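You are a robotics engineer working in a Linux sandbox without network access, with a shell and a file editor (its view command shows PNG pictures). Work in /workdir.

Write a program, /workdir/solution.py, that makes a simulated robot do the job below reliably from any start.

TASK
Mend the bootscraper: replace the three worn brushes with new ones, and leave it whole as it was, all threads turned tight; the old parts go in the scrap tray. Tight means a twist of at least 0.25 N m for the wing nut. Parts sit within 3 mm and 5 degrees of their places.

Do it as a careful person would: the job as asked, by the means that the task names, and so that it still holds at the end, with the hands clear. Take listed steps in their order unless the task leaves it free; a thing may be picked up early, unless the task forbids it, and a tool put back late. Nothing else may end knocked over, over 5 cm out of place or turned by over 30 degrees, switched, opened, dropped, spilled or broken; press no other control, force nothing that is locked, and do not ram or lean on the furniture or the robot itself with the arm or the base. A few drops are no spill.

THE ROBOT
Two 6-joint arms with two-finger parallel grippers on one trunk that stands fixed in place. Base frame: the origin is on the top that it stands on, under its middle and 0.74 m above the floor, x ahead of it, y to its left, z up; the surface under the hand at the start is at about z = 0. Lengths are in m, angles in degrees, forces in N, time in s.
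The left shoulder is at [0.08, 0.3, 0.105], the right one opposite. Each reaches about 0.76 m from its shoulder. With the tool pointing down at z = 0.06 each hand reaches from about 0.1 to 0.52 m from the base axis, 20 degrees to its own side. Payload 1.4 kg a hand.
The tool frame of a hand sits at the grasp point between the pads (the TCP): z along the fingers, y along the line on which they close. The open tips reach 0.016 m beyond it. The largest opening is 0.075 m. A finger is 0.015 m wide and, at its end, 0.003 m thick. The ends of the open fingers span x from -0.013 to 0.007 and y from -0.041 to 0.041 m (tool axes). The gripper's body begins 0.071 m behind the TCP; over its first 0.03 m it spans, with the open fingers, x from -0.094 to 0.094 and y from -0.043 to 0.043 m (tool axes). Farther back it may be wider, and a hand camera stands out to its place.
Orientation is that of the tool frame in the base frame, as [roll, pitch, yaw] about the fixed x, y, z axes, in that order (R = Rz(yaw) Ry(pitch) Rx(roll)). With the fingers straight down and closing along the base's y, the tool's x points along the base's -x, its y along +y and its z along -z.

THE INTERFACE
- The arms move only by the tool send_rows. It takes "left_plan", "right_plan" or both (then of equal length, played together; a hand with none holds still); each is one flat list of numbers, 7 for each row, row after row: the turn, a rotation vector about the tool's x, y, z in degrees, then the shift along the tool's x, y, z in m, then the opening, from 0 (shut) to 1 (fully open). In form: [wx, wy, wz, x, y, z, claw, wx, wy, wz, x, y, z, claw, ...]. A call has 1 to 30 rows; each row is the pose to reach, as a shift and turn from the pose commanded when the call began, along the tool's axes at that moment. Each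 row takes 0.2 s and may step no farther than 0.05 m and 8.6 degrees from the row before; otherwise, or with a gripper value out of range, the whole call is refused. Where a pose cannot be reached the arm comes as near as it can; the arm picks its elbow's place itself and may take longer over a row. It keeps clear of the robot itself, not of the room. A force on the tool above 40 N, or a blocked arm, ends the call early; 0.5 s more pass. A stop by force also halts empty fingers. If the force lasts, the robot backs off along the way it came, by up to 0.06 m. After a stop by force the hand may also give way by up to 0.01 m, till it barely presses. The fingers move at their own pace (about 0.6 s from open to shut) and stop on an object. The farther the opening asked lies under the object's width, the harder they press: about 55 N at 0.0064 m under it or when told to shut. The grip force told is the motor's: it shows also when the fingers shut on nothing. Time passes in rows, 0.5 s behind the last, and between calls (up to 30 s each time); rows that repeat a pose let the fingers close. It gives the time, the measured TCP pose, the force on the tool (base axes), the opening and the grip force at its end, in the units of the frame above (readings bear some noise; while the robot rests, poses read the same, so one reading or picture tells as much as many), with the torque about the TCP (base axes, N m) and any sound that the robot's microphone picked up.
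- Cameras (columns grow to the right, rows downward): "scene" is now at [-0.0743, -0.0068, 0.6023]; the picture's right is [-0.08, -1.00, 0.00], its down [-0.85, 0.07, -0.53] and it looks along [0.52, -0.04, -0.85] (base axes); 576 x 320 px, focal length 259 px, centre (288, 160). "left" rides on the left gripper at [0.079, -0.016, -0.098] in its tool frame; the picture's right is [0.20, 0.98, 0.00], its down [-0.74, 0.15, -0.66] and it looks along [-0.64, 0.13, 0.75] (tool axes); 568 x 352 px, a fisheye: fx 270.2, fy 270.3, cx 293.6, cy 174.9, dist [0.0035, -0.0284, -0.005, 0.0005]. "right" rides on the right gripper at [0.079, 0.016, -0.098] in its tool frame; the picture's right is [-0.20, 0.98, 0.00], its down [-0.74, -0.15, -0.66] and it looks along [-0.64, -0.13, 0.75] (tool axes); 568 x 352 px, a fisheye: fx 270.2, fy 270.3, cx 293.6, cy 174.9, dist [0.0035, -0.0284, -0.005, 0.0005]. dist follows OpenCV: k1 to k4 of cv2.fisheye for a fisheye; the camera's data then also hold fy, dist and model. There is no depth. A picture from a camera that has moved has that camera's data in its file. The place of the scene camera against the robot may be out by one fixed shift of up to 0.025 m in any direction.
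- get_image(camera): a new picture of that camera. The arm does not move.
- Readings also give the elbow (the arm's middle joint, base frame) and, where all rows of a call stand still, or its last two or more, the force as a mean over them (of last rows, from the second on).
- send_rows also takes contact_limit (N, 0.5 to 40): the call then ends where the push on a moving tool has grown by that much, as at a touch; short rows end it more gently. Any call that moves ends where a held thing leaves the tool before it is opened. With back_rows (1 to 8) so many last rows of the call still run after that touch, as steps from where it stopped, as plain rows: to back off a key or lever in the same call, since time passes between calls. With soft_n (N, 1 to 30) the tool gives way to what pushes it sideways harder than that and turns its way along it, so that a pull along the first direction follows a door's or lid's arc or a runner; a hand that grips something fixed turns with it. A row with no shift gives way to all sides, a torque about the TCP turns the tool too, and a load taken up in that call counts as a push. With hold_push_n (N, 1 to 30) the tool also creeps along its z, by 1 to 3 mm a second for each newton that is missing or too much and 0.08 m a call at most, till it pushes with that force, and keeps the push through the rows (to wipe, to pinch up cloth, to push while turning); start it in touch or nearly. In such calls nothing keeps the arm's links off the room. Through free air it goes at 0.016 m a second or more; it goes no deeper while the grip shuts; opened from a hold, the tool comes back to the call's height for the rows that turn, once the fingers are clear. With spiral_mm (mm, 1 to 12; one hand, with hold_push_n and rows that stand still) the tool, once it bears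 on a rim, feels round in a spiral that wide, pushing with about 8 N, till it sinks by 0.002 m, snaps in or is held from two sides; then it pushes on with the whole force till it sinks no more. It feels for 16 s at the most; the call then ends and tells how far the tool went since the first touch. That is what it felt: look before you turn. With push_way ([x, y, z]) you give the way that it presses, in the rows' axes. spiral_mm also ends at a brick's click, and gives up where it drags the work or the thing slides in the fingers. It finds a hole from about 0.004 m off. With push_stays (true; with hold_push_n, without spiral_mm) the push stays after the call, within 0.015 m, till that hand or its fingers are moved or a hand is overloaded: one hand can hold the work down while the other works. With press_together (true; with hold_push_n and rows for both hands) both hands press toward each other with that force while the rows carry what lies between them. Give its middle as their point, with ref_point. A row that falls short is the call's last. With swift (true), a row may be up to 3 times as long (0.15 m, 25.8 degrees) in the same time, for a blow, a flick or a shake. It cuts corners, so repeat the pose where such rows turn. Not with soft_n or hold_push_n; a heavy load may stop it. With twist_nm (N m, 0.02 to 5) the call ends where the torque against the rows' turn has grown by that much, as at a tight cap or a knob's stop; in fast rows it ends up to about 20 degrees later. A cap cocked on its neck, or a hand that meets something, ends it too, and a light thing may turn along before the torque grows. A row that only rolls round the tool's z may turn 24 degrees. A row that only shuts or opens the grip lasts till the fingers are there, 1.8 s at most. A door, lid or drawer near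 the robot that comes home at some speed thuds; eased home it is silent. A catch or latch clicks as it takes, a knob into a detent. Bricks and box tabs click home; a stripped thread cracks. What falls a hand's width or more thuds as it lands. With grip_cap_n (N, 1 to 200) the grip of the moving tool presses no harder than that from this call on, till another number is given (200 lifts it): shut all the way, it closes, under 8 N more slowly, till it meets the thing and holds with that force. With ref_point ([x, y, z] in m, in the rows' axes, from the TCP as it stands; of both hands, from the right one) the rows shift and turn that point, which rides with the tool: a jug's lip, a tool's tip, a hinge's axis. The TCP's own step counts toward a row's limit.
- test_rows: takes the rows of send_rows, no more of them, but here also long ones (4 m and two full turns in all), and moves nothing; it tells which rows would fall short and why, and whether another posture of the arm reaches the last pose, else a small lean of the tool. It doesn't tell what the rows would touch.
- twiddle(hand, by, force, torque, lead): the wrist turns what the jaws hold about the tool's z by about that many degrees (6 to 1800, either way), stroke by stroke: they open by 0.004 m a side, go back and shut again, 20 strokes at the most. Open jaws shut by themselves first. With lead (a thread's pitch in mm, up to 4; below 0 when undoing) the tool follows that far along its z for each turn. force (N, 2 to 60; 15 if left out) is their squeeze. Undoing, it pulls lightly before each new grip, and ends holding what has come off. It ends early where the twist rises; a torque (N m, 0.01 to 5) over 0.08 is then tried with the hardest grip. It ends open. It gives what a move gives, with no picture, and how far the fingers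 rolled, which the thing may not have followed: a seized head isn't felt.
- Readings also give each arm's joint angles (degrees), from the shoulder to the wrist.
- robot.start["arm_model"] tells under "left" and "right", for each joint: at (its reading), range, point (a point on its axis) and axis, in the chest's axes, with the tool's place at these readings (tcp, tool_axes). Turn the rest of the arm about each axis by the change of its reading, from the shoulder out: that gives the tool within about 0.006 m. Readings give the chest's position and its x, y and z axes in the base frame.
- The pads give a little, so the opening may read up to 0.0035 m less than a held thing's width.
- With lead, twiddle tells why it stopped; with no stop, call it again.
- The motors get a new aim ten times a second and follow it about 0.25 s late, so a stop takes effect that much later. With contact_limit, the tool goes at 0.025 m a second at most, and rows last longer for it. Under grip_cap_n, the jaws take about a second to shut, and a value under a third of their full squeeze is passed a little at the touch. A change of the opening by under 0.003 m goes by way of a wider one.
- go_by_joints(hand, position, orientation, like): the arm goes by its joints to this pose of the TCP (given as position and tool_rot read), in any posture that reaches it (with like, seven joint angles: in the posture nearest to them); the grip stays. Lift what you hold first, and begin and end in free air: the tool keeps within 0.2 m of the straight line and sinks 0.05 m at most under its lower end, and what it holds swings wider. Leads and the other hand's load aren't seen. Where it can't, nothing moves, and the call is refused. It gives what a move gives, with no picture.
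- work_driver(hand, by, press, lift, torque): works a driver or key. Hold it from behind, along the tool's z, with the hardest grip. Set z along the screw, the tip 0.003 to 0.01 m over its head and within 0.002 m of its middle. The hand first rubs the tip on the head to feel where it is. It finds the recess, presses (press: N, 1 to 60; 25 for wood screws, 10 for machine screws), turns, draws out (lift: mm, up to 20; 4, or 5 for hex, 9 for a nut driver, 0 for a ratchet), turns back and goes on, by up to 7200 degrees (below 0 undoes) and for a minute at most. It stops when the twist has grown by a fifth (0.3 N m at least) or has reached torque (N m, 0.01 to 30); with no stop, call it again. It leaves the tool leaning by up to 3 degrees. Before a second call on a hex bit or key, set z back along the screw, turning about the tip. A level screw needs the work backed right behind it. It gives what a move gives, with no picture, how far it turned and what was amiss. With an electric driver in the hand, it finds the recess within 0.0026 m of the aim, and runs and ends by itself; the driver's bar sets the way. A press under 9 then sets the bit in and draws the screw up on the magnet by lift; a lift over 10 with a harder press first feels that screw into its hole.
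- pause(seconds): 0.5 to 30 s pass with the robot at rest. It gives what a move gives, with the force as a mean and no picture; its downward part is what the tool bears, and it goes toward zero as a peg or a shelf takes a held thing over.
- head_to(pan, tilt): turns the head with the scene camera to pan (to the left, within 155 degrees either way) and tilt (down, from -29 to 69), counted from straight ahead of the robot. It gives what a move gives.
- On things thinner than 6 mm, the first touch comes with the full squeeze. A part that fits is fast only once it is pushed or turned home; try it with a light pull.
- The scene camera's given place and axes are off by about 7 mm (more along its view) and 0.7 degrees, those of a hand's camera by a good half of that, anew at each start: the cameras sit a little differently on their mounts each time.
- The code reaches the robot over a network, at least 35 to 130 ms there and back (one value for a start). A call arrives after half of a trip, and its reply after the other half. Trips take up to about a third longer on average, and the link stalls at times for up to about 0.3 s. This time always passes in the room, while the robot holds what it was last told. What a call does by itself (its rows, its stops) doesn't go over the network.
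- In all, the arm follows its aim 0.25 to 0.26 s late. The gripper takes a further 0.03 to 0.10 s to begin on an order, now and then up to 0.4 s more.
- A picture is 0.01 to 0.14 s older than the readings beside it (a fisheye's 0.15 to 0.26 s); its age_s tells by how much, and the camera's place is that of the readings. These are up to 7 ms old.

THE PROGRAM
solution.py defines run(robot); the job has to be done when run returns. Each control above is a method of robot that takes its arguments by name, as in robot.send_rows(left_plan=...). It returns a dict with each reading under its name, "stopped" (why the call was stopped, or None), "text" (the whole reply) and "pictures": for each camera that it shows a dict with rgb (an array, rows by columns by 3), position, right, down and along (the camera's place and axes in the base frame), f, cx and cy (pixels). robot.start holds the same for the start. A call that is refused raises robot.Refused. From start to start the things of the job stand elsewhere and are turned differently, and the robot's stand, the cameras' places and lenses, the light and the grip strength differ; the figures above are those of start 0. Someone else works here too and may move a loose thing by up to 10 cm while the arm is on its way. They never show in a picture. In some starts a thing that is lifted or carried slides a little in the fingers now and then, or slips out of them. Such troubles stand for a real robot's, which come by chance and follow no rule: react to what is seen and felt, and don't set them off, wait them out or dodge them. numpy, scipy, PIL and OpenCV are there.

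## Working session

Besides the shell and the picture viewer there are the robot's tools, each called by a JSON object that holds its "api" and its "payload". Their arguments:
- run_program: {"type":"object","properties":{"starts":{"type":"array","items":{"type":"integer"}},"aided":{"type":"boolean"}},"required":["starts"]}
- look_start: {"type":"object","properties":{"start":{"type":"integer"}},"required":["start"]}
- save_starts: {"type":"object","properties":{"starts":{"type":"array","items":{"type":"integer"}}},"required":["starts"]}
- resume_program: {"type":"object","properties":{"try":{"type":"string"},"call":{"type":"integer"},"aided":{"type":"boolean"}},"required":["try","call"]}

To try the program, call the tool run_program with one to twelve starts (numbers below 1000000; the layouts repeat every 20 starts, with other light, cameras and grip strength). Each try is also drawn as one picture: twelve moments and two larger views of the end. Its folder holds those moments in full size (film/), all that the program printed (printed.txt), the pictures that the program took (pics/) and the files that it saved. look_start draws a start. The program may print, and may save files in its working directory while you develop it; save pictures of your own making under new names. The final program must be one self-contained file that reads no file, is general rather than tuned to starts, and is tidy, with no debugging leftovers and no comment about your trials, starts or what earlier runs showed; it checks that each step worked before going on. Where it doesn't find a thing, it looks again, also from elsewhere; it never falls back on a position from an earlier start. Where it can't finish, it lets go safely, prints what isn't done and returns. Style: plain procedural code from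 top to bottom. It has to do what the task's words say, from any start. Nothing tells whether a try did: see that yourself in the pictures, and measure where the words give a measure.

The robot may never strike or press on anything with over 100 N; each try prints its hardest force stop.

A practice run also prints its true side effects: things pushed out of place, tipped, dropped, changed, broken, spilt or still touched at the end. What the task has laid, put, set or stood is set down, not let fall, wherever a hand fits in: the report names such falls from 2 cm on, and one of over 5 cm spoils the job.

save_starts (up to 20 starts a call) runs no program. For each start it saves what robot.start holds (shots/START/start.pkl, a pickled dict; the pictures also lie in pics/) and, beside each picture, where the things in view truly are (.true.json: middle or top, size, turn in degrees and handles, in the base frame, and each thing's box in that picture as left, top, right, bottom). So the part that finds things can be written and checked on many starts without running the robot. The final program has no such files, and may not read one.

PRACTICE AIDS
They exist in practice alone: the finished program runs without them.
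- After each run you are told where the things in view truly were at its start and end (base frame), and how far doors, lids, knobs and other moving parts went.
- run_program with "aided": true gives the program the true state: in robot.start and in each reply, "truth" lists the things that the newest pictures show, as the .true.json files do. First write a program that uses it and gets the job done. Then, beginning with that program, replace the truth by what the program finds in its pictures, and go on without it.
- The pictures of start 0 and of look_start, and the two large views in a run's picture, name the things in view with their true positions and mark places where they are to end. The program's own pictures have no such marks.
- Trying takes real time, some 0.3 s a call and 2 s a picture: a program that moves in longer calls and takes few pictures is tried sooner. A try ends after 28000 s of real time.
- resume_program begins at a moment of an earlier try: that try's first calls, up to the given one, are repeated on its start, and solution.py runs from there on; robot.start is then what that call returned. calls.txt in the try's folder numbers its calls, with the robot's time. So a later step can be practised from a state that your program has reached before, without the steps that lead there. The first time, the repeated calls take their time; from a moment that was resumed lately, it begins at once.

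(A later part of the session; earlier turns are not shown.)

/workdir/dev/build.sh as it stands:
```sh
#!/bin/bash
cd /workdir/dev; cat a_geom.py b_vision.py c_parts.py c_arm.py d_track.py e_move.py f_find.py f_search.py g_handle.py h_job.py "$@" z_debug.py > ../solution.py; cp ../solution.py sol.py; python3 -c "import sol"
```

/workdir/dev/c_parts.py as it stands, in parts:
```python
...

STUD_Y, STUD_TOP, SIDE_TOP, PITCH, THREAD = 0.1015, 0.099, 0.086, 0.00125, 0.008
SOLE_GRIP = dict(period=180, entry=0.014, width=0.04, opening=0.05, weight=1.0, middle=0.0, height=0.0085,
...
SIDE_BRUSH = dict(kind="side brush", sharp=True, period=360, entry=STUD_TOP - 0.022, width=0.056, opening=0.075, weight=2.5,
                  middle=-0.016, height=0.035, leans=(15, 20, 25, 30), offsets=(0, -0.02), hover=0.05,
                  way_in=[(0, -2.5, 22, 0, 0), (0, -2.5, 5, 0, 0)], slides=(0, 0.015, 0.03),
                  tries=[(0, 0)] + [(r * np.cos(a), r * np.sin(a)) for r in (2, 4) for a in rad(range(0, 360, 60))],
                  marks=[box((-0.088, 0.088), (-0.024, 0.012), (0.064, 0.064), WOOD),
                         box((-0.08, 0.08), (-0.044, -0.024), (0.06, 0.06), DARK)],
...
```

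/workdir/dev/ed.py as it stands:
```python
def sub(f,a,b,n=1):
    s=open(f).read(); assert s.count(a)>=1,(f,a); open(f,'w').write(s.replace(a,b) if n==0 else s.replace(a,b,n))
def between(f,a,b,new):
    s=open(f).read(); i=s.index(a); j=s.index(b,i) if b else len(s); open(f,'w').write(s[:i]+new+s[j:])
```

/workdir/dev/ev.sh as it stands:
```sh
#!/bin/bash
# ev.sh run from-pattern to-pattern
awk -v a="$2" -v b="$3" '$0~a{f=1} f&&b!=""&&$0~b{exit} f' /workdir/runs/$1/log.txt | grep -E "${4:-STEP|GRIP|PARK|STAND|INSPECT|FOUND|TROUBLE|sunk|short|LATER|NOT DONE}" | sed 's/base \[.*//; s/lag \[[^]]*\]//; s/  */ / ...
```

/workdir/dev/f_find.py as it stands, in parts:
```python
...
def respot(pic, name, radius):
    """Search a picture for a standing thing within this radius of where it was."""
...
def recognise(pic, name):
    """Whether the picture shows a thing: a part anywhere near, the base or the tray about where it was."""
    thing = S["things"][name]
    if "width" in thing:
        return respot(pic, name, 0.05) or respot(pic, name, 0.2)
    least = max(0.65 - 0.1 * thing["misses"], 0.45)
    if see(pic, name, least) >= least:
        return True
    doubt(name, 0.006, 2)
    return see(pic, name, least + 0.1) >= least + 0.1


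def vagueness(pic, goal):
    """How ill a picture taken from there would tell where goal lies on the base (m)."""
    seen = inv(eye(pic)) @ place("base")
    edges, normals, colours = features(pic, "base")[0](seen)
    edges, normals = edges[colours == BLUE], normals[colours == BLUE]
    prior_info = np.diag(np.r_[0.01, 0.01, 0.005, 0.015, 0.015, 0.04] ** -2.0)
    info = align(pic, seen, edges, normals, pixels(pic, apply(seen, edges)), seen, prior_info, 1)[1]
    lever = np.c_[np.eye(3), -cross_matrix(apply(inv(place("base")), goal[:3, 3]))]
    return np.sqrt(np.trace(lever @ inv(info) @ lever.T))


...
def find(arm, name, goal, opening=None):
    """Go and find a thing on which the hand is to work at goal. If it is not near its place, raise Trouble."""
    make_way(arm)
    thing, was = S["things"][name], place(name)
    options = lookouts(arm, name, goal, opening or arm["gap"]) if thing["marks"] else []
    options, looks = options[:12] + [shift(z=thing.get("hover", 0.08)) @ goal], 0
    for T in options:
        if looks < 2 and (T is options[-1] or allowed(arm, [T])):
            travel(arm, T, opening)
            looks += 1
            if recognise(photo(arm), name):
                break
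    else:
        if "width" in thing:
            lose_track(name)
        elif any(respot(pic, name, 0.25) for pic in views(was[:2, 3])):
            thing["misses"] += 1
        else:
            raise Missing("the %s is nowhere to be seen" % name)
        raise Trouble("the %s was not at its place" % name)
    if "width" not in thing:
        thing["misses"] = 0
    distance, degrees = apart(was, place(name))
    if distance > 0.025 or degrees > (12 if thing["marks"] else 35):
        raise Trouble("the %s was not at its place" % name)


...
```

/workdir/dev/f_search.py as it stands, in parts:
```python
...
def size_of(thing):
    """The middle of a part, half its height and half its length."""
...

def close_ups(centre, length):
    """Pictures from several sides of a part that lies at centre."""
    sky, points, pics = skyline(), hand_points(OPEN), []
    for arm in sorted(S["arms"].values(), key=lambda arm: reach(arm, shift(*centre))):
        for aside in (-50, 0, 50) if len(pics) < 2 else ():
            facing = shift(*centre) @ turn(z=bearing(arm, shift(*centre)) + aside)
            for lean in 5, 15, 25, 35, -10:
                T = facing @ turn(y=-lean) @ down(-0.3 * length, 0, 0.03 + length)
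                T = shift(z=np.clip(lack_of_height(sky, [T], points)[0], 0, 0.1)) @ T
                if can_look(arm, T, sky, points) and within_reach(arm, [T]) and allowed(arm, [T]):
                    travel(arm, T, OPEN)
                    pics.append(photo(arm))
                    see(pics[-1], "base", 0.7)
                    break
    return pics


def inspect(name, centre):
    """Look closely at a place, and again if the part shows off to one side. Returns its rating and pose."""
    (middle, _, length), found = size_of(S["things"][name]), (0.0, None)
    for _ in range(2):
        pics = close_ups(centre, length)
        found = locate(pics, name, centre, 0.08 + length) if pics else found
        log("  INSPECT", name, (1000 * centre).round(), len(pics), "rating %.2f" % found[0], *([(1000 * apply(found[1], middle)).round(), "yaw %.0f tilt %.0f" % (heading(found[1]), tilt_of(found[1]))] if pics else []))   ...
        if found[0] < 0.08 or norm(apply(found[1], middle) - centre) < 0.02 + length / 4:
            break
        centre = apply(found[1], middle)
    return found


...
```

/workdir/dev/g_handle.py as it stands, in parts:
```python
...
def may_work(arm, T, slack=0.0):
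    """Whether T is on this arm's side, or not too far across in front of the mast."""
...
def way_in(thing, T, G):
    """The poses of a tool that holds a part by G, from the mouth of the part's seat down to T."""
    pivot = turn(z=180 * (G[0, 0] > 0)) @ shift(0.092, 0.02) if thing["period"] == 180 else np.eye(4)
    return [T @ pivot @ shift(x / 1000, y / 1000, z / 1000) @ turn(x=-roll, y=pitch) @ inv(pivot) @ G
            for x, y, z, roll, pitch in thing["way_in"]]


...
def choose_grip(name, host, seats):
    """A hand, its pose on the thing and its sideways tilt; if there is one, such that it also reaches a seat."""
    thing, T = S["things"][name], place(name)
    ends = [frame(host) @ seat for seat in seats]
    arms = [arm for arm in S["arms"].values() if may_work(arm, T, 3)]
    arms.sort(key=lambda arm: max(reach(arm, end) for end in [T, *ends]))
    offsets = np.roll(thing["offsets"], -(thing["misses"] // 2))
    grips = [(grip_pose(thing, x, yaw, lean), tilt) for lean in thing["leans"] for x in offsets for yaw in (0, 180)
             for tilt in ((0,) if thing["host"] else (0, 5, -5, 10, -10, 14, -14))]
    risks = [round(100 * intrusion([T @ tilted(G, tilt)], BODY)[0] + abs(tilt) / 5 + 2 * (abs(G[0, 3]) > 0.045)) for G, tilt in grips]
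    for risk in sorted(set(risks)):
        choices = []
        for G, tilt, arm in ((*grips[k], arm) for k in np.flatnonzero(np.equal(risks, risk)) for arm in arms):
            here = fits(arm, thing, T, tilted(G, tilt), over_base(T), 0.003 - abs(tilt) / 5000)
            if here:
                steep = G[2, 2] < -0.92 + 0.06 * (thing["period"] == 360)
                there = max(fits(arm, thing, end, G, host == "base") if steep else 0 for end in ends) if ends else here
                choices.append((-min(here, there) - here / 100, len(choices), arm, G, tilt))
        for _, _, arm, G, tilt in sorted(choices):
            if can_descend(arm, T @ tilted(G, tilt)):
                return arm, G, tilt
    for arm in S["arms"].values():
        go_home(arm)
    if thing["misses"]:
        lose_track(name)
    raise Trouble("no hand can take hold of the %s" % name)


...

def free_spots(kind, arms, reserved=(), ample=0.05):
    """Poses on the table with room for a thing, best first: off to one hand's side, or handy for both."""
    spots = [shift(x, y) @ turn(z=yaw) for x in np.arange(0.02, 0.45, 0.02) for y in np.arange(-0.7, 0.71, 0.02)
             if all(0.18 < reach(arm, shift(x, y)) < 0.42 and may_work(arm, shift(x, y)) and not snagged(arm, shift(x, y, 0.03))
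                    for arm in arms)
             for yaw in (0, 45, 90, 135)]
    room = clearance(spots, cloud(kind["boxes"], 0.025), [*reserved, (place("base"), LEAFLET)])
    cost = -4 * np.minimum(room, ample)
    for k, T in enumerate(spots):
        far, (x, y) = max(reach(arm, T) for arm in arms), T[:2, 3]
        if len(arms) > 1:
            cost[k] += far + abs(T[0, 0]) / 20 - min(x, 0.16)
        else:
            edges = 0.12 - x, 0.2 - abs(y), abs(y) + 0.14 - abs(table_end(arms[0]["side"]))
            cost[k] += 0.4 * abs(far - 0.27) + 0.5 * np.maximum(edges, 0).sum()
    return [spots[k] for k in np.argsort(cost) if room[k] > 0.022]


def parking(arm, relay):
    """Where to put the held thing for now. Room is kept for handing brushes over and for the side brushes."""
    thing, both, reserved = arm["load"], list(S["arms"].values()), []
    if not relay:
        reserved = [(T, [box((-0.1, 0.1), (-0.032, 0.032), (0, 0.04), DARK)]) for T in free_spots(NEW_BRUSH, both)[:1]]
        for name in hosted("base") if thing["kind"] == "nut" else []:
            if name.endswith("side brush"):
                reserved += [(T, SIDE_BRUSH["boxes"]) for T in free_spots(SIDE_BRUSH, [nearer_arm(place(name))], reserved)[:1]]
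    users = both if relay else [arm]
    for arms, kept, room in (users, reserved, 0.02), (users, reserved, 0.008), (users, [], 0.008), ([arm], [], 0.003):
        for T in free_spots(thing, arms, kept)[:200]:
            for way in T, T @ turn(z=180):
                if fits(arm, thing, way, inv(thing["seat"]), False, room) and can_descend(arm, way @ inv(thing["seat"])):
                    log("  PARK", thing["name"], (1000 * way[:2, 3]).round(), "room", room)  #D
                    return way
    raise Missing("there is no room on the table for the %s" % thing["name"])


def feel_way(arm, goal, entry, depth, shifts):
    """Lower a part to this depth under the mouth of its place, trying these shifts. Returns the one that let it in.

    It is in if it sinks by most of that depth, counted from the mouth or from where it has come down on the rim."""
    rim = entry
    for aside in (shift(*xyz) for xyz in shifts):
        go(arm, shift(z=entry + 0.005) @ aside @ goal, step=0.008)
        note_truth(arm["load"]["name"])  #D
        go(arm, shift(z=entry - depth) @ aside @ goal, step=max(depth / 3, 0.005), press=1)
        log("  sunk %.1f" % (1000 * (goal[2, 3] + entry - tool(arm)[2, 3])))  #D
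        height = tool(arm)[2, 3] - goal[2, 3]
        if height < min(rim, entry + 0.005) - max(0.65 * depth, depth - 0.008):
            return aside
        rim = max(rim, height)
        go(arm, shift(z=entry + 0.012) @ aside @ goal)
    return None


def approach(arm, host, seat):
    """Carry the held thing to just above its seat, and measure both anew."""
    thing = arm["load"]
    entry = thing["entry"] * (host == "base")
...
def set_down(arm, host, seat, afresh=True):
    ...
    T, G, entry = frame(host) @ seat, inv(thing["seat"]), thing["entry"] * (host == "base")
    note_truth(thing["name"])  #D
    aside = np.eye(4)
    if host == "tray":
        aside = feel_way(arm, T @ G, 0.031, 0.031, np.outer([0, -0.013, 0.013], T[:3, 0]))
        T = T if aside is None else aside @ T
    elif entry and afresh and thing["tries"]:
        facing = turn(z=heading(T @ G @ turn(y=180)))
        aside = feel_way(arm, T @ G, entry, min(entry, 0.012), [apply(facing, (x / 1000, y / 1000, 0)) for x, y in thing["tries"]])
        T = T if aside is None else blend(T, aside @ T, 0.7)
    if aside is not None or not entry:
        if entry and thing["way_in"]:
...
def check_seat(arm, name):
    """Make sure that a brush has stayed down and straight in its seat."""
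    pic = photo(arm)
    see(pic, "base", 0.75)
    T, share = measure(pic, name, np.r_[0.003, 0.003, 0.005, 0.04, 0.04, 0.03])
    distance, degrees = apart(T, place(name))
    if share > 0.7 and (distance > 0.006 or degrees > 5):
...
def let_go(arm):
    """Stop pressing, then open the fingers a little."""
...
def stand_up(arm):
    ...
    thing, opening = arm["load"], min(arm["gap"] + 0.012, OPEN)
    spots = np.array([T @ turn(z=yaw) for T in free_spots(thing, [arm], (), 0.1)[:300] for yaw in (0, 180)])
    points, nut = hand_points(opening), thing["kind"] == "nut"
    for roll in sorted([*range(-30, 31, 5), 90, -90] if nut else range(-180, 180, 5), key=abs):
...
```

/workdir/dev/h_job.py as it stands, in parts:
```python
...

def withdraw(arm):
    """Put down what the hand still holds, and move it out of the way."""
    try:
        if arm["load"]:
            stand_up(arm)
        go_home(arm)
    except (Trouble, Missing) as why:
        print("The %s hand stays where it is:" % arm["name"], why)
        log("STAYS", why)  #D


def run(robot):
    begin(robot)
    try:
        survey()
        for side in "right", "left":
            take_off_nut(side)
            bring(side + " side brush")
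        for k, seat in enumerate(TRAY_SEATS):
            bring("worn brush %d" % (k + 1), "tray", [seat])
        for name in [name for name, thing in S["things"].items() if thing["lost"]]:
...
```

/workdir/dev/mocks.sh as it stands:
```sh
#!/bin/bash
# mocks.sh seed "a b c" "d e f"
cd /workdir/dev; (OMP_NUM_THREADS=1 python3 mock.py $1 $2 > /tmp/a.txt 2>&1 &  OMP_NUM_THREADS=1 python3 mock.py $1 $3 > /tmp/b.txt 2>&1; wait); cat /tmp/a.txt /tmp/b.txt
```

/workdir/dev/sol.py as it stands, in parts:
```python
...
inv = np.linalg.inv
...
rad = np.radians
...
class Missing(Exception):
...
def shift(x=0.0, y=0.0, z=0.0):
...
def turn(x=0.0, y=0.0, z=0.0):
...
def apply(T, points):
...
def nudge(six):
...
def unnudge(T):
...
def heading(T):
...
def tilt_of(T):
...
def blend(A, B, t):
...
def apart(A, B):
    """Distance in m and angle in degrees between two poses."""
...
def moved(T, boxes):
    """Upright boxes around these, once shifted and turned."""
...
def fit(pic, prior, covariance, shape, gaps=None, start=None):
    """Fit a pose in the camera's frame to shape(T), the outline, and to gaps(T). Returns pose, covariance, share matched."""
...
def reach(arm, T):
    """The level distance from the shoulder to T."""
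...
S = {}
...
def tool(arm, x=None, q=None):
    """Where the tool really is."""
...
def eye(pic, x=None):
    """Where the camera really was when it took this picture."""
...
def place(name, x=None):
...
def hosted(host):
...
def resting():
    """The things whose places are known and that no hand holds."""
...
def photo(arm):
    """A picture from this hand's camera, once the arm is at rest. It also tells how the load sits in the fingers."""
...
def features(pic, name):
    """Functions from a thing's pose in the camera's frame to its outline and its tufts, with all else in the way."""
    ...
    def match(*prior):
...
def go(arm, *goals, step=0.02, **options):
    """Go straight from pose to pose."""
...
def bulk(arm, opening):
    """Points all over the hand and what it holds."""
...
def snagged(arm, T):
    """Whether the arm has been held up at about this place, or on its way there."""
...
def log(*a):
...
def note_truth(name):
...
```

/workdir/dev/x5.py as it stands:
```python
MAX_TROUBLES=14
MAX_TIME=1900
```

View /workdir/pics/m.png

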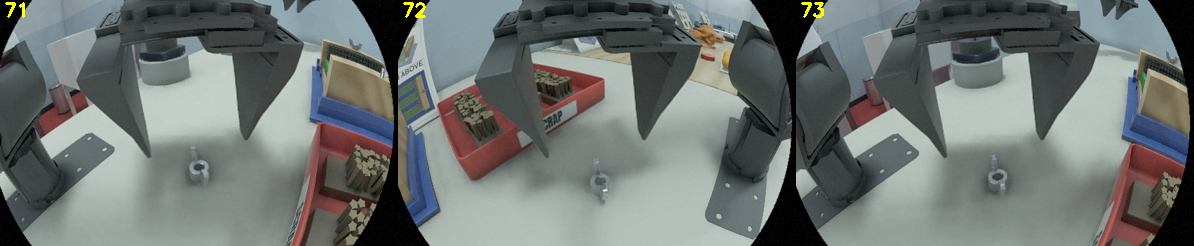

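```bash
cd /workdir/dev; cat > e6.py <<'E'
from ed import *
# side brush: rail stage
sub('c_parts.py','''                  way_in=[(0, -2.5, 22, 0, 0), (0, -2.5, 5, 0, 0)], slides=(0, 0.015, 0.03),
                  tries=[(0, 0)] + [(r * np.cos(a), r * np.sin(a)) for r in (2, 4) for a in rad(range(0, 360, 60))],
''','''                  way_in=[], slides=(0, 0.015, 0.03),
                  tries=sorted(((x, 1.7 * y) for y in range(-2, 3) for x in range(-8 + y % 2, 9, 2)),
                               key=lambda mm: np.hypot(mm[0] / 2.4, mm[1]))[:23],
''')
sub('c_parts.py','STUD_Y, STUD_TOP, SIDE_TOP, PITCH, THREAD = 0.1015, 0.099, 0.086, 0.00125, 0.008','STUD_Y, STUD_TOP, SIDE_TOP, RAIL, PITCH, THREAD = 0.1015, 0.099, 0.086, 0.014, 0.00125, 0.008')
sub('g_handle.py','''shift(0.092, 0.02) if thing["period"] == 180 else np.eye(4)''','''shift(0.092, 0.02)''')
between('g_handle.py','def feel_way','def approach','''def feel_way(arm, places, entry, depth):
    """Lower the held part to this depth under the mouth of each of these places. Returns the first that lets it in.

    It is in if it sinks by most of that depth, counted from the mouth or from where it has come down on the rim."""
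    rim = entry
    for T in places:
        goal = T @ inv(arm["load"]["seat"])
        go(arm, shift(z=entry + 0.005) @ goal, step=0.008)
        note_truth(arm["load"]["name"])  #D
        go(arm, shift(z=entry - depth) @ goal, step=max(depth / 3, 0.005), press=1)
        log("  sunk %.1f" % (1000 * (goal[2, 3] + entry - tool(arm)[2, 3])))  #D
        height = tool(arm)[2, 3] - goal[2, 3]
        if height < min(rim, entry + 0.005) - max(0.65 * depth, depth - 0.008):
            return T
        rim = max(rim, height)
        go(arm, shift(z=entry + 0.012) @ goal)
    return None


def feed_in(arm, T):
    """Feel the held part onto its stud and past the rail, or slide it along its guides. Returns where it went in, or None."""
    thing, G = arm["load"], inv(arm["load"]["seat"])
    if thing["way_in"]:
        go(arm, *way_in(thing, T, G), step=0.006)
    if thing["tries"] and place(thing["name"])[2, 3] > T[2, 3] + thing["entry"]:
        facing = turn(z=heading(T @ G @ turn(y=180)))
        places = [shift(*apply(facing, (x / 1000, y / 1000, 0))) @ T for x, y in thing["tries"]]
        found = feel_way(arm, places, thing["entry"], min(thing["entry"], 0.012))
        if found is None:
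            return None
        T = blend(T, found, 0.7)
    if thing["kind"] == "side brush":
        return feel_way(arm, [T @ turn(z=1.2 * k) for k in (0, 1, -1, 0, 2, -2, 1, -1, 3, -3)], RAIL, 0.012)
    return T


''')
between('g_handle.py','''    aside = np.eye(4)
    if host == "tray":''','''    note_truth(thing["name"])  #D
    log("  short''','''    if host == "tray":
        found = feel_way(arm, [T @ shift(x) for x in (0, -0.013, 0.013)], 0.031, 0.031)
    else:
        found = feed_in(arm, T) if host else T
    if found is not None or not entry:
        T = T if found is None else found
        go(arm, T @ G, step=0.01, press=4)
''')
# parking
sub('g_handle.py','''def free_spots(kind, arms, reserved=(), ample=0.05):
    """Poses on the table with room for a thing, best first: off to one hand's side, or handy for both."""
''','''def free_spots(kind, arms, reserved=(), ample=0.05, cramped=False):
    """Poses on the table with room for a thing, best first: off to one hand's side, or handy for both."""
    farthest, least = (0.48, 0.01) if cramped else (0.42, 0.022)
''')
sub('g_handle.py','''             if all(0.18 < reach(arm, shift(x, y)) < 0.42 and may_work(arm, shift(x, y)) and not snagged(arm, shift(x, y, 0.03))
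                    for arm in arms)''','''             if all(0.18 < reach(arm, shift(x, y)) < farthest and may_work(arm, shift(x, y))
                    and not snagged(arm, shift(x, y, 0.03)) for arm in arms)''')
sub('g_handle.py','if room[k] > 0.022]','if room[k] > least]')
sub('g_handle.py','for T in free_spots(thing, arms, kept)[:200]:','for T in free_spots(thing, arms, kept, cramped=room < 0.005)[:200]:')
sub('g_handle.py','''    spots = np.array([T @ turn(z=yaw) for T in free_spots(thing, [arm], (), 0.1)[:300] for yaw in (0, 180)])
''','''    spots = free_spots(thing, [arm], (), 0.1)[:300] + free_spots(thing, [arm], cramped=True)[:50]
    spots = np.reshape([T @ turn(z=yaw) for T in spots for yaw in (0, 180)], (-1, 4, 4))
''')
sub('g_handle.py','''    arms.sort(key=lambda arm: max(''','''    if not seats and len(arms) > 1:
        arms = [arm for arm in arms if len(free_spots(thing, [arm])) > 30] or arms
    arms.sort(key=lambda arm: max(''')
# neighbours
sub('f_find.py','''            if recognise(photo(arm), name):
                break
''','''            pic = photo(arm)
            if recognise(pic, name):
                break
''')
sub('f_find.py','''    if "width" not in thing:
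        thing["misses"] = 0
    distance''','''    if "width" in thing:
        watch_neighbours(pic, name)
    else:
        thing["misses"] = 0
    distance''')
sub('f_find.py','''def vagueness(''','''def watch_neighbours(pic, name):
    """Note it if the picture shows that a loose brush near this part has been moved."""
    for other in set(resting()) & set(hosted(None)) - {name}:
        thing, was = S["things"][other], place(other)
        if thing["sharp"] and "width" in thing and not thing["askew"] and apart(was, place(name))[0] < 0.25:
            before = S["x"].copy(), S["P"].copy()
            if not respot(pic, other, 0.12) or apart(was, place(other))[0] < 0.02:
                S["x"], S["P"] = before
            else:  #D
                log("  MOVED", other, (1000 * was[:2, 3]).round(), (1000 * place(other)[:2, 3]).round()); note_truth(other)  #D


def vagueness(''')
# roll of a side brush
sub('f_search.py','''def close_ups(''','''def true_roll(pics, name, T):
    """A side brush's pose, rolled from T till its outline matches best: its ways of lying cover much the same area."""
    middle, covariance, results = shift(*size_of(SIDE_BRUSH)[0]), np.diag(np.r_[[0.005] * 3, 0.05, 0.03, 0.04] ** 2), []
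    for guess in (T @ middle @ turn(x=roll) @ inv(middle) for roll in range(-45, 46, 15)):
        matches = [fit(pic, inv(eye(pic)) @ guess, covariance, *features(pic, name)) for pic in pics]
        change = np.mean([unnudge(inv(guess) @ eye(pic) @ match[0]) for pic, match in zip(pics, matches)], 0)
        results.append((sum(match[2] for match in matches), guess @ nudge(change)))
    return max(results, key=lambda result: result[0])[1]


def close_ups(''')
sub('f_search.py','''        log("  INSPECT"''','''        if pics and S["things"][name]["kind"] == "side brush" and 25 < tilt_of(found[1]) < 155:
            found = found[0], true_roll(pics, name, found[1])
        log("  INSPECT"''')
# withdraw
between('h_job.py','def withdraw','def run(','''def withdraw(arm):
    """Put down what the hand still holds, on a free spot or else where it is, and move the hand out of the way."""
    for step in stand_up, lower_load, go_home:
        try:
            if arm["load"] or step is go_home:
                step(arm)
        except (Trouble, Missing) as why:
            print("The %s hand is hindered:" % arm["name"], why)
            log("STAYS", why)  #D


def lower_load(arm):
    """Lower the held thing till it bears on whatever is under it, and let go."""
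    lowest = apply(tool(arm), bulk(arm, arm["gap"]))[:, 2].min()
    go(arm, shift(z=-lowest) @ tool(arm), step=0.01, contact_limit=8)
    let_go(arm)
    go(arm, shift(z=0.05) @ tool(arm))


''')
E
python3 e6.py; ./build.sh x5.py; sed -n '/^def set_down/,/^def check_seat/p' g_handle.py; grep -n "afresh" g_handle.py; cat mock.py | head -80
```

```text
def set_down(arm, host, seat, afresh=True):
    """Lower the held thing onto the table or into its seat till it bears there, and let go."""
    thing = arm["load"]
    if afresh:
        approach(arm, host, seat)
    T, G, entry = frame(host) @ seat, inv(thing["seat"]), thing["entry"] * (host == "base")
    note_truth(thing["name"])  #D
    if host == "tray":
        found = feel_way(arm, [T @ shift(x) for x in (0, -0.013, 0.013)], 0.031, 0.031)
    else:
        found = feed_in(arm, T) if host else T
    if found is not None or not entry:
        T = T if found is None else found
        go(arm, T @ G, step=0.01, press=4)
    note_truth(thing["name"])  #D
    log("  short %.1f" % (1000 * (tool(arm)[2, 3] - (T @ G)[2, 3])))  #D
    if thing["slides"] and tool(arm)[2, 3] > (T @ G)[2, 3] + 0.003:
        photo(arm)
    if place(thing["name"])[2, 3] > T[2, 3] + (0.022 if not entry else 0.007 if thing["tries"] else 0.005):
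        thing["misses"] += 1
        go(arm, shift(z=entry + 0.025) @ T @ G, step=0.012)
        raise Trouble("the %s did not go down into its place" % thing["name"])
    let_go(arm)
    if host:
        thing.update(host=host, seat=seat)
    note_truth(thing["name"])  #D
    go(arm, shift(z=thing["hover"]) @ tool(arm), step=0.015)
    if entry and thing["slides"]:
        check_seat(arm, thing["name"])
    note_truth(thing["name"])  #D


def check_seat(arm, name):
237:def set_down(arm, host, seat, afresh=True):
240:    if afresh:
"""Kinematic dry run of the planning on the saved layouts: mock.py seed start..."""
from replay import *
import sol
from scipy.spatial.transform import Rotation as Rot
class Mock:
    class Refused(Exception): pass
    def __init__(s,start): s.start=start; s.t=0; s.q={}; s.cmd={}; s.gap={}; s.tw=0; s.leaf=9; s.h={}
    def reply(s,stopped=None,**k):
        r=dict(stopped=stopped,time_s=s.t,**k)
        for n,a in S['arms'].items():
            q=s.q.get(n,a["motors"]); T=forward(a,q)[0]; g=s.gap.get(n,.075)
            r.update({n+'_position':T[:3,3],n+'_tool_rot':Rot.from_matrix(T[:3,:3]).as_euler('xyz',degrees=True),n+'_joint angles':np.insert(q,2,0),n+'_finger_gap':g,n+'_gripper_force':50*(a['opening']==0),n+'_ft_force':[0,0,0],n+'_moment':[0,0,.6]})
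        return r
    def test_rows(s,**k): return dict(text='every row is in reach')
    def go_by_joints(s,**k): raise s.Refused()
    def pause(s,**k): s.t+=.5; return s.reply()
    def head_to(s,**k): s.t+=1; return s.reply()
    def send_rows(s,left_plan=None,right_plan=None,swift=False,**o):
        n='left' if left_plan else 'right'; a=S['arms'][n]; rows=np.array(left_plan or right_plan).reshape(-1,7); assert len(rows)<=30
        C=s.cmd.get(n,a['read']); q=s.q.get(n,a["motors"]); last=C; aim=q; k=3 if swift else 1
        for r in rows:
            T=C@nudge(np.r_[r[3:6],rad(r[:3])]); d,g=apart(last,T); assert d<=.05*k and g<=8.6*k,(d,g); last=T
            aim,m=inverse(a,T,aim); assert m and min(*(aim-a['range'][:,0]),*(a['range'][:,1]-aim))>0,('limit',aim); s.q2=min(getattr(s,'q2',99),aim[2]); tgt=aim-strain(a,aim)-sag(a,aim); fr=FRICTION+DRAG*(reach(a,T)-.2); q=tgt-np.clip(tgt-q,-fr,fr); s.t+=.2
            pts=hand_points(s.gap.get(n,.075))
            if a['load']: pts=np.r_[pts,apply(a['load']['seat'],cloud(a['load']['boxes']))]
            E=a['chest']
            for ax,p,an in zip(a['axes'][:2],a['points'][:2],rad(q-a['at'])): E=E@pose(rot(ax*an),p-rot(ax*an)@p)
            s.elbow=min(getattr(s,'elbow',9),wrist_room(a,[tool(a,q=q)])[0])
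            P=apply(tool(a,q=q),pts); L=s.L; x0=L['centre'][0]-L['size'][1]/2
            lf=np.max([(x0+.73*P[:,2]-P[:,0])*.81,np.abs(P[:,1]-L['centre'][1])-.21,P[:,2]-.265],0).min(); s.leaf=min(s.leaf,lf)
            cl=clearance([tool(a,q=q)],pts)[0] if sys._getframe(4).f_code.co_name=='travel' else 1
            if cl<.006: log('CLOSE',round(1000*cl),(1000*tool(a,q=q)[:3,3]).round())
            if a['load'] and sys._getframe(4).f_code.co_name=='travel': s.h.setdefault(a['load']['kind'],[]).append(P[:,2].min())
            if lf<.02: log("LEAF",round(1000*lf),(1000*tool(a,q=q)[:3,3]).round())
        s.cmd[n]=last; s.q[n]=q; s.t+=.5; op=rows[-1,6]*.075
        if op==0:
            if a['load']: op=a['load']['width']
            else: op=min((t for t in S['things'].values() if 'width' in t),key=lambda t:norm(apply(place(t['name']),(0,t['middle'],t['height']))-tool(a,q=q)[:3,3]))['width']
        s.t+=abs(op-s.gap.get(n,.075))*6; s.gap[n]=op
        if 'twist_nm' in o:
            s.tw+=1
            if s.tw%13==0: s.cmd[n]=forward(a,q)[0]; return s.reply('twist')
        return s.reply()
def dry(st,seed,verbose=False):
    T=shot(st); m=Mock(R.start); m.L=[t for t in T if t['name']=='leaflet'][0]; rng=np.random.default_rng(seed*100+st)
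    DBG.update(lines=[],moves=[],checks=[],step=0,calls=0,depth=0)
    def survey():
        by=[t for t in T if t['name']=='bootscraper base'][0]['centre'][1]; S['ends']={s:dict(arm=None,given=shift(z=.6),ray=np.array([0,by+s*.59,-.6])) for s in (1,-1)}
        for a in S['arms'].values():
            S['x'][a['index'][:6]]=np.clip(rng.normal(size=6),-2,2)*ARM_SD[:6]*(seed>0); go(a,shift(z=.05)@tool(a)); travel(a,down(.22,.3*a['side'],.16)); go(a,down(.2,.3*a['side'],.11,0,-15)); go_home(a)
        k=0
        for t in T:
            P=shift(*t['centre'][:2])@turn(z=t['yaw'])
            if t['name']=='bootscraper base': enter('base',BASE); put('base',P@turn(z=90),.001,1)
            if t['name']=='scrap tray': enter('tray',TRAY); put('tray',P@turn(z=wrap(t['yaw'],90)-t['yaw']),.001,1)
            if t['name'].startswith('green'): k+=1; enter('new brush %d'%k,NEW_BRUSH); put('new brush %d'%k,P,.001,1)
        for k,seat in enumerate(SOLE_SEATS): enter('worn brush %d'%(k+1),WORN_BRUSH,'base',seat)
        for side in SIDE: enter(side+' side brush',SIDE_BRUSH,'base',SIDE_SEATS[side]); enter(side+' wing nut',NUT,'base',NUT_SEATS[side])
        find(nearer_arm(place("tray")), "tray", shift(*place("tray")[:3, 3]) @ down(0, 0, 0.03))
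    sol.survey=survey; sol.photo=lambda a:None; sol.see=lambda *a:1.; sol.respot=lambda *a:True; sol.check_place=lambda *a:None; sol.check_seat=lambda *a:None; sol.dump=lambda:None; sol.check_load=lambda a:None
    t0=time.time(); sol.run(m); L=DBG['lines']
    sp=[-float(l.split()[6]) for l in L if l.startswith(' travel')]
    print('start',st,'t %.0f cpu %.0f'%(m.t,time.time()-t0),'leaf %.0f elbow %.0f q2 %.0f'%(1000*m.leaf,1000*m.elbow,m.q2),'lack',sorted(sp)[:3],'close',sorted(int(l.split()[1]) for l in L if l.startswith('CLOSE'))[:3],'|',' '.join(l.split()[1][0]+l.split()[2][0]+':'+l.split()[4][0]+l.split()[-2]+('/'+l.split()[-1] if l.split()[-1]!='0' else '') for l in L if l.startswith('GRIP')),' '.join('%s%s(%d,%d)%s'%(l.split()[1][0],l.split()[2][0],*[float(v)/10 for v in l.split('[')[1].split(']')[0].split()],'' if l.endswith('0.02') else '!') for l in L if l.startswith('  PARK')),[l for l in L if l.startswith(('TROUBLE','NOT'))][:3],flush=True)
    open('/tmp/mock_%d.txt'%st,'w').write('\n'.join(L))
    return draw(st,m.L)
def draw(st,L):
    im=np.full((320,620,3),235,np.uint8); px=lambda P:np.round(np.c_[320-400*P[:,1],300-400*P[:,0]]).astype(np.int32)
    def poly(T,b,c): cv2.polylines(im,[px(apply(T,[(b[0][0],b[0][1],0),(b[1][0],b[0][1],0),(b[1][0],b[1][1],0),(b[0][0],b[1][1],0)]))],True,c,1)
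    for b in ROBOT+[box((0,.7),(table_end(1),table_end(-1)),(0,0),0)]: poly(np.eye(4),b,(0,0,0))
    poly(shift(*L['centre'][:2]),box((-.096,.096),(-.21,.21),(0,0),0),(150,150,150))
    for c in DBG['checks']+[(0,0,zlib.compress(state()))]:
        S.update(pickle.loads(zlib.decompress(c[2])))
        for n in hosted(None):
            for b in S['things'][n]['boxes'][:2]: poly(place(n),b,{'n':(0,160,0),'b':(200,0,0),'t':(0,0,200),'w':(0,100,160)}.get(n[0],(160,0,160)))
    for e,f in zip(DBG['moves'],DBG['moves'][1:]):
        if e['load'] and not f['load'] and e['tool'][2,3]<.022: cv2.circle(im,tuple(px(e['tool'][None,:3,3])[0]),3,(0,120,255),-1)
    cv2.putText(im,str(st),(4,16),0,.6,(0,0,0),2); return im
if __name__=='__main__':
    ims=[dry(int(st),int(sys.argv[1])) for st in sys.argv[2:]]
    while len(ims)%3: ims.append(ims[0]*0)
```

```bash
cd /workdir/dev; cat > e6.py <<'E'
from ed import *
sub('g_handle.py',''' and place(thing["name"])[2, 3] > T[2, 3] + thing["entry"]:''',':')
sub('g_handle.py','feed_in(arm, T) if host else T','feed_in(arm, T) if host and afresh else T')
sub('mock.py','sol.check_seat=lambda *a:None;','sol.check_seat=lambda *a:None; sol.watch_neighbours=lambda *a:None;')
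E
python3 e6.py; ./build.sh x5.py; ./mocks.sh 3 "15 19 3 13 4 0" "8 5 12 2 7 16" | cut -c1-330
```

```text
Done: the new brushes are in, both wing nuts are tight, and the worn brushes are in the tray.
start 15 t 575 cpu 49 leaf 25 elbow 29 q2 41 lack [-0.0, -0.0, -0.0] close [6] | rs:r15 ls:l15 wb:r10 wb:r10 wb:r10 nb:l10 nb:r10 nb:r10 nb:l30 ls:l15 lw:r10 rs:r15 rw:r10 rw(6,-56) rs(14,-56) lw(18,-16) ls(32,34) nb(18,0)! []
Done: the new brushes are in, both wing nuts are tight, and the worn brushes are in the tray.
start 19 t 602 cpu 54 leaf 23 elbow 18 q2 45 lack [-0.0, -0.0, -0.0] close [5] | rs:r15 ls:l15 wb:r10 wb:r10 wb:r10 nb:l10 nb:r10 nb:l10 nb:r10 nb:l30 ls:l15 lw:r10 rs:r15 rw:r10 rw(6,-56) rs(14,-56) lw(16,-12) ls(26,40) nb(20,8) nb(20,8) []
Done: the new brushes are in, both wing nuts are tight, and the worn brushes are in the tray.
start 3 t 592 cpu 62 leaf 36 elbow 11 q2 34 lack [-1.0, -1.0, -0.0] close [3, 4, 5] | rs:l15 ls:l15 wb:l10 wb:r10 wb:l20 wb:l10 nb:l10 nb:l10 nb:l10/10 ls:l15 lw:l10 rs:l15 rw:l10 rw(20,18) rs(24,50) lw(4,58) ls(12,68) wb(18,0) []
Done: the new brushes are in, both wing nuts are tight, and the worn brushes are in the tray.
start 13 t 623 cpu 75 leaf 31 elbow 4 q2 38 lack [-0.0, -0.0, -0.0] close [5] | rs:r15 ls:l20 wb:r10 wb:r10 wb:r10 nb:l10 nb:r10 nb:l10 nb:r10 nb:l30/-5 nb:r10 ls:l20 lw:r15 rs:r15 rw:r10 rw(30,-60) rs(18,-54) lw(12,-12) ls(32,34) nb(18,4) nb(18,4) nb(18,4) []
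Done: the new brushes are in, both wing nuts are tight, and the worn brushes are in the tray.
start 4 t 575 cpu 57 leaf 18 elbow 40 q2 40 lack [-0.0, -0.0, -0.0] close [] | rs:l15 ls:l15 wb:r10 wb:r20 wb:l10 wb:r10 nb:l10 nb:l10 nb:l10/-5 ls:l15 lw:l10 rs:l15 rw:r15 rw(20,-18) rs(12,56) lw(20,18) ls(36,54) wb(18,0) []
Done: the new brushes are in, both wing nuts are tight, and the worn brushes are in the tray.
start 0 t 594 cpu 68 leaf 36 elbow 4 q2 41 lack [-0.0, -0.0, -0.0] close [] | rs:r15 ls:r15 wb:r10 wb:r10 wb:r10 nb:l10 nb:r10 nb:l10 nb:r10 nb:l20 ls:r15 lw:r15 rs:r15 rw:r10 rw(30,-60) rs(18,-54) lw(22,-20) ls(6,-56) nb(18,0) nb(18,0) []
Done: the new brushes are in, both wing nuts are tight, and the worn brushes are in the tray.
start 8 t 586 cpu 47 leaf 27 elbow 19 q2 34 lack [-0.0, -0.0, -0.0] close [] | rs:l15 ls:l15 wb:l10 wb:r10 wb:l20 wb:l10 nb:l10 nb:l10 nb:l10 ls:l15 lw:l10 rs:l15 rw:l10 rw(22,40) rs(4,58) lw(20,18) ls(22,68) wb(18,0) []
Done: the new brushes are in, both wing nuts are tight, and the worn brushes are in the tray.
start 5 t 566 cpu 43 leaf 32 elbow 1 q2 41 lack [-0.0, -0.0, -0.0] close [] | rs:r15 ls:l15 wb:r10 wb:r10 wb:r10 nb:l10 nb:r10 nb:l10 nb:l10 ls:l15 lw:l10 rs:r15 rw:r10 rw(16,-46) rs(12,-56) lw(36,34) ls(28,46) nb(18,0)! []
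Done: the new brushes are in, both wing nuts are tight, and the worn brushes are in the tray.
start 12 t 581 cpu 62 leaf 43 elbow 27 q2 41 lack [-3.0, -0.0, -0.0] close [] | rs:l15 ls:l15 wb:r10 wb:r20 wb:l10 wb:r10 nb:l10 nb:l10 nb:l10 ls:l15 lw:l10 rs:l15 rw:r15 rw(20,-18) rs(12,56) lw(30,30) ls(34,58) wb(18,0) []
Done: the new brushes are in, both wing nuts are tight, and the worn brushes are in the tray.
start 2 t 574 cpu 65 leaf 23 elbow 42 q2 41 lack [-0.0, -0.0, -0.0] close [4, 6] | rs:r15 ls:l15 wb:r10 wb:r10 wb:r10 nb:l10 nb:r10 nb:l10 nb:l10 ls:l15 lw:l10 rs:r15 rw:r10 rw(20,-18) rs(24,-48) lw(22,44) ls(30,44) nb(18,0) []
Done: the new brushes are in, both wing nuts are tight, and the worn brushes are in the tray.
start 7 t 553 cpu 47 leaf 36 elbow 1 q2 41 lack [-0.0, -0.0, -0.0] close [5] | rs:r15 ls:l15 wb:r10 wb:r10 wb:r10 nb:r20 nb:l10 nb:l10 ls:l15 lw:l10 rs:r15 rw:r10 rw(16,-46) rs(12,-56) lw(28,34) ls(28,46) []
Done: the new brushes are in, both wing nuts are tight, and the worn brushes are in the tray.
start 16 t 602 cpu 65 leaf 32 elbow 43 q2 41 lack [-0.0, -0.0, -0.0] close [] | rs:r15 ls:r15 wb:r10 wb:r10 wb:r10 nb:l10 nb:r10 nb:l10 nb:r10 nb:l20 ls:r15 lw:r15 rs:r15 rw:r10 rw(20,-18) rs(18,-54) lw(32,-60) ls(6,-56) nb(18,0) nb(18,0) []
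```

```bash
cd /workdir/dev; mkdir -p old/v10; cp a_geom.py b_vision.py c_parts.py c_arm.py d_track.py e_move.py f_find.py f_search.py g_handle.py h_job.py old/v10/; cat x5.py; ./ev.sh 019_start84 "STEP 2" "STEP 6" | head
```

```text
MAX_TROUBLES=14
MAX_TIME=1900
STEP 2 call 19 take_off_nut ('right',) cpu 9
 PARK right wing nut [ 200. -180.] room 0.02
 short -4.1
STEP 3 call 96 bring ('right side brush',) cpu 15
GRIP right side brush left [ 0.024 -0.016 0.046] lean 15 0
 PARK right side brush [120. 560.] room 0.02
 short 1.1
STEP 4 call 118 take_off_nut ('left',) cpu 20
 PARK left wing nut [200. 180.] room 0.02
 short -3.2
```

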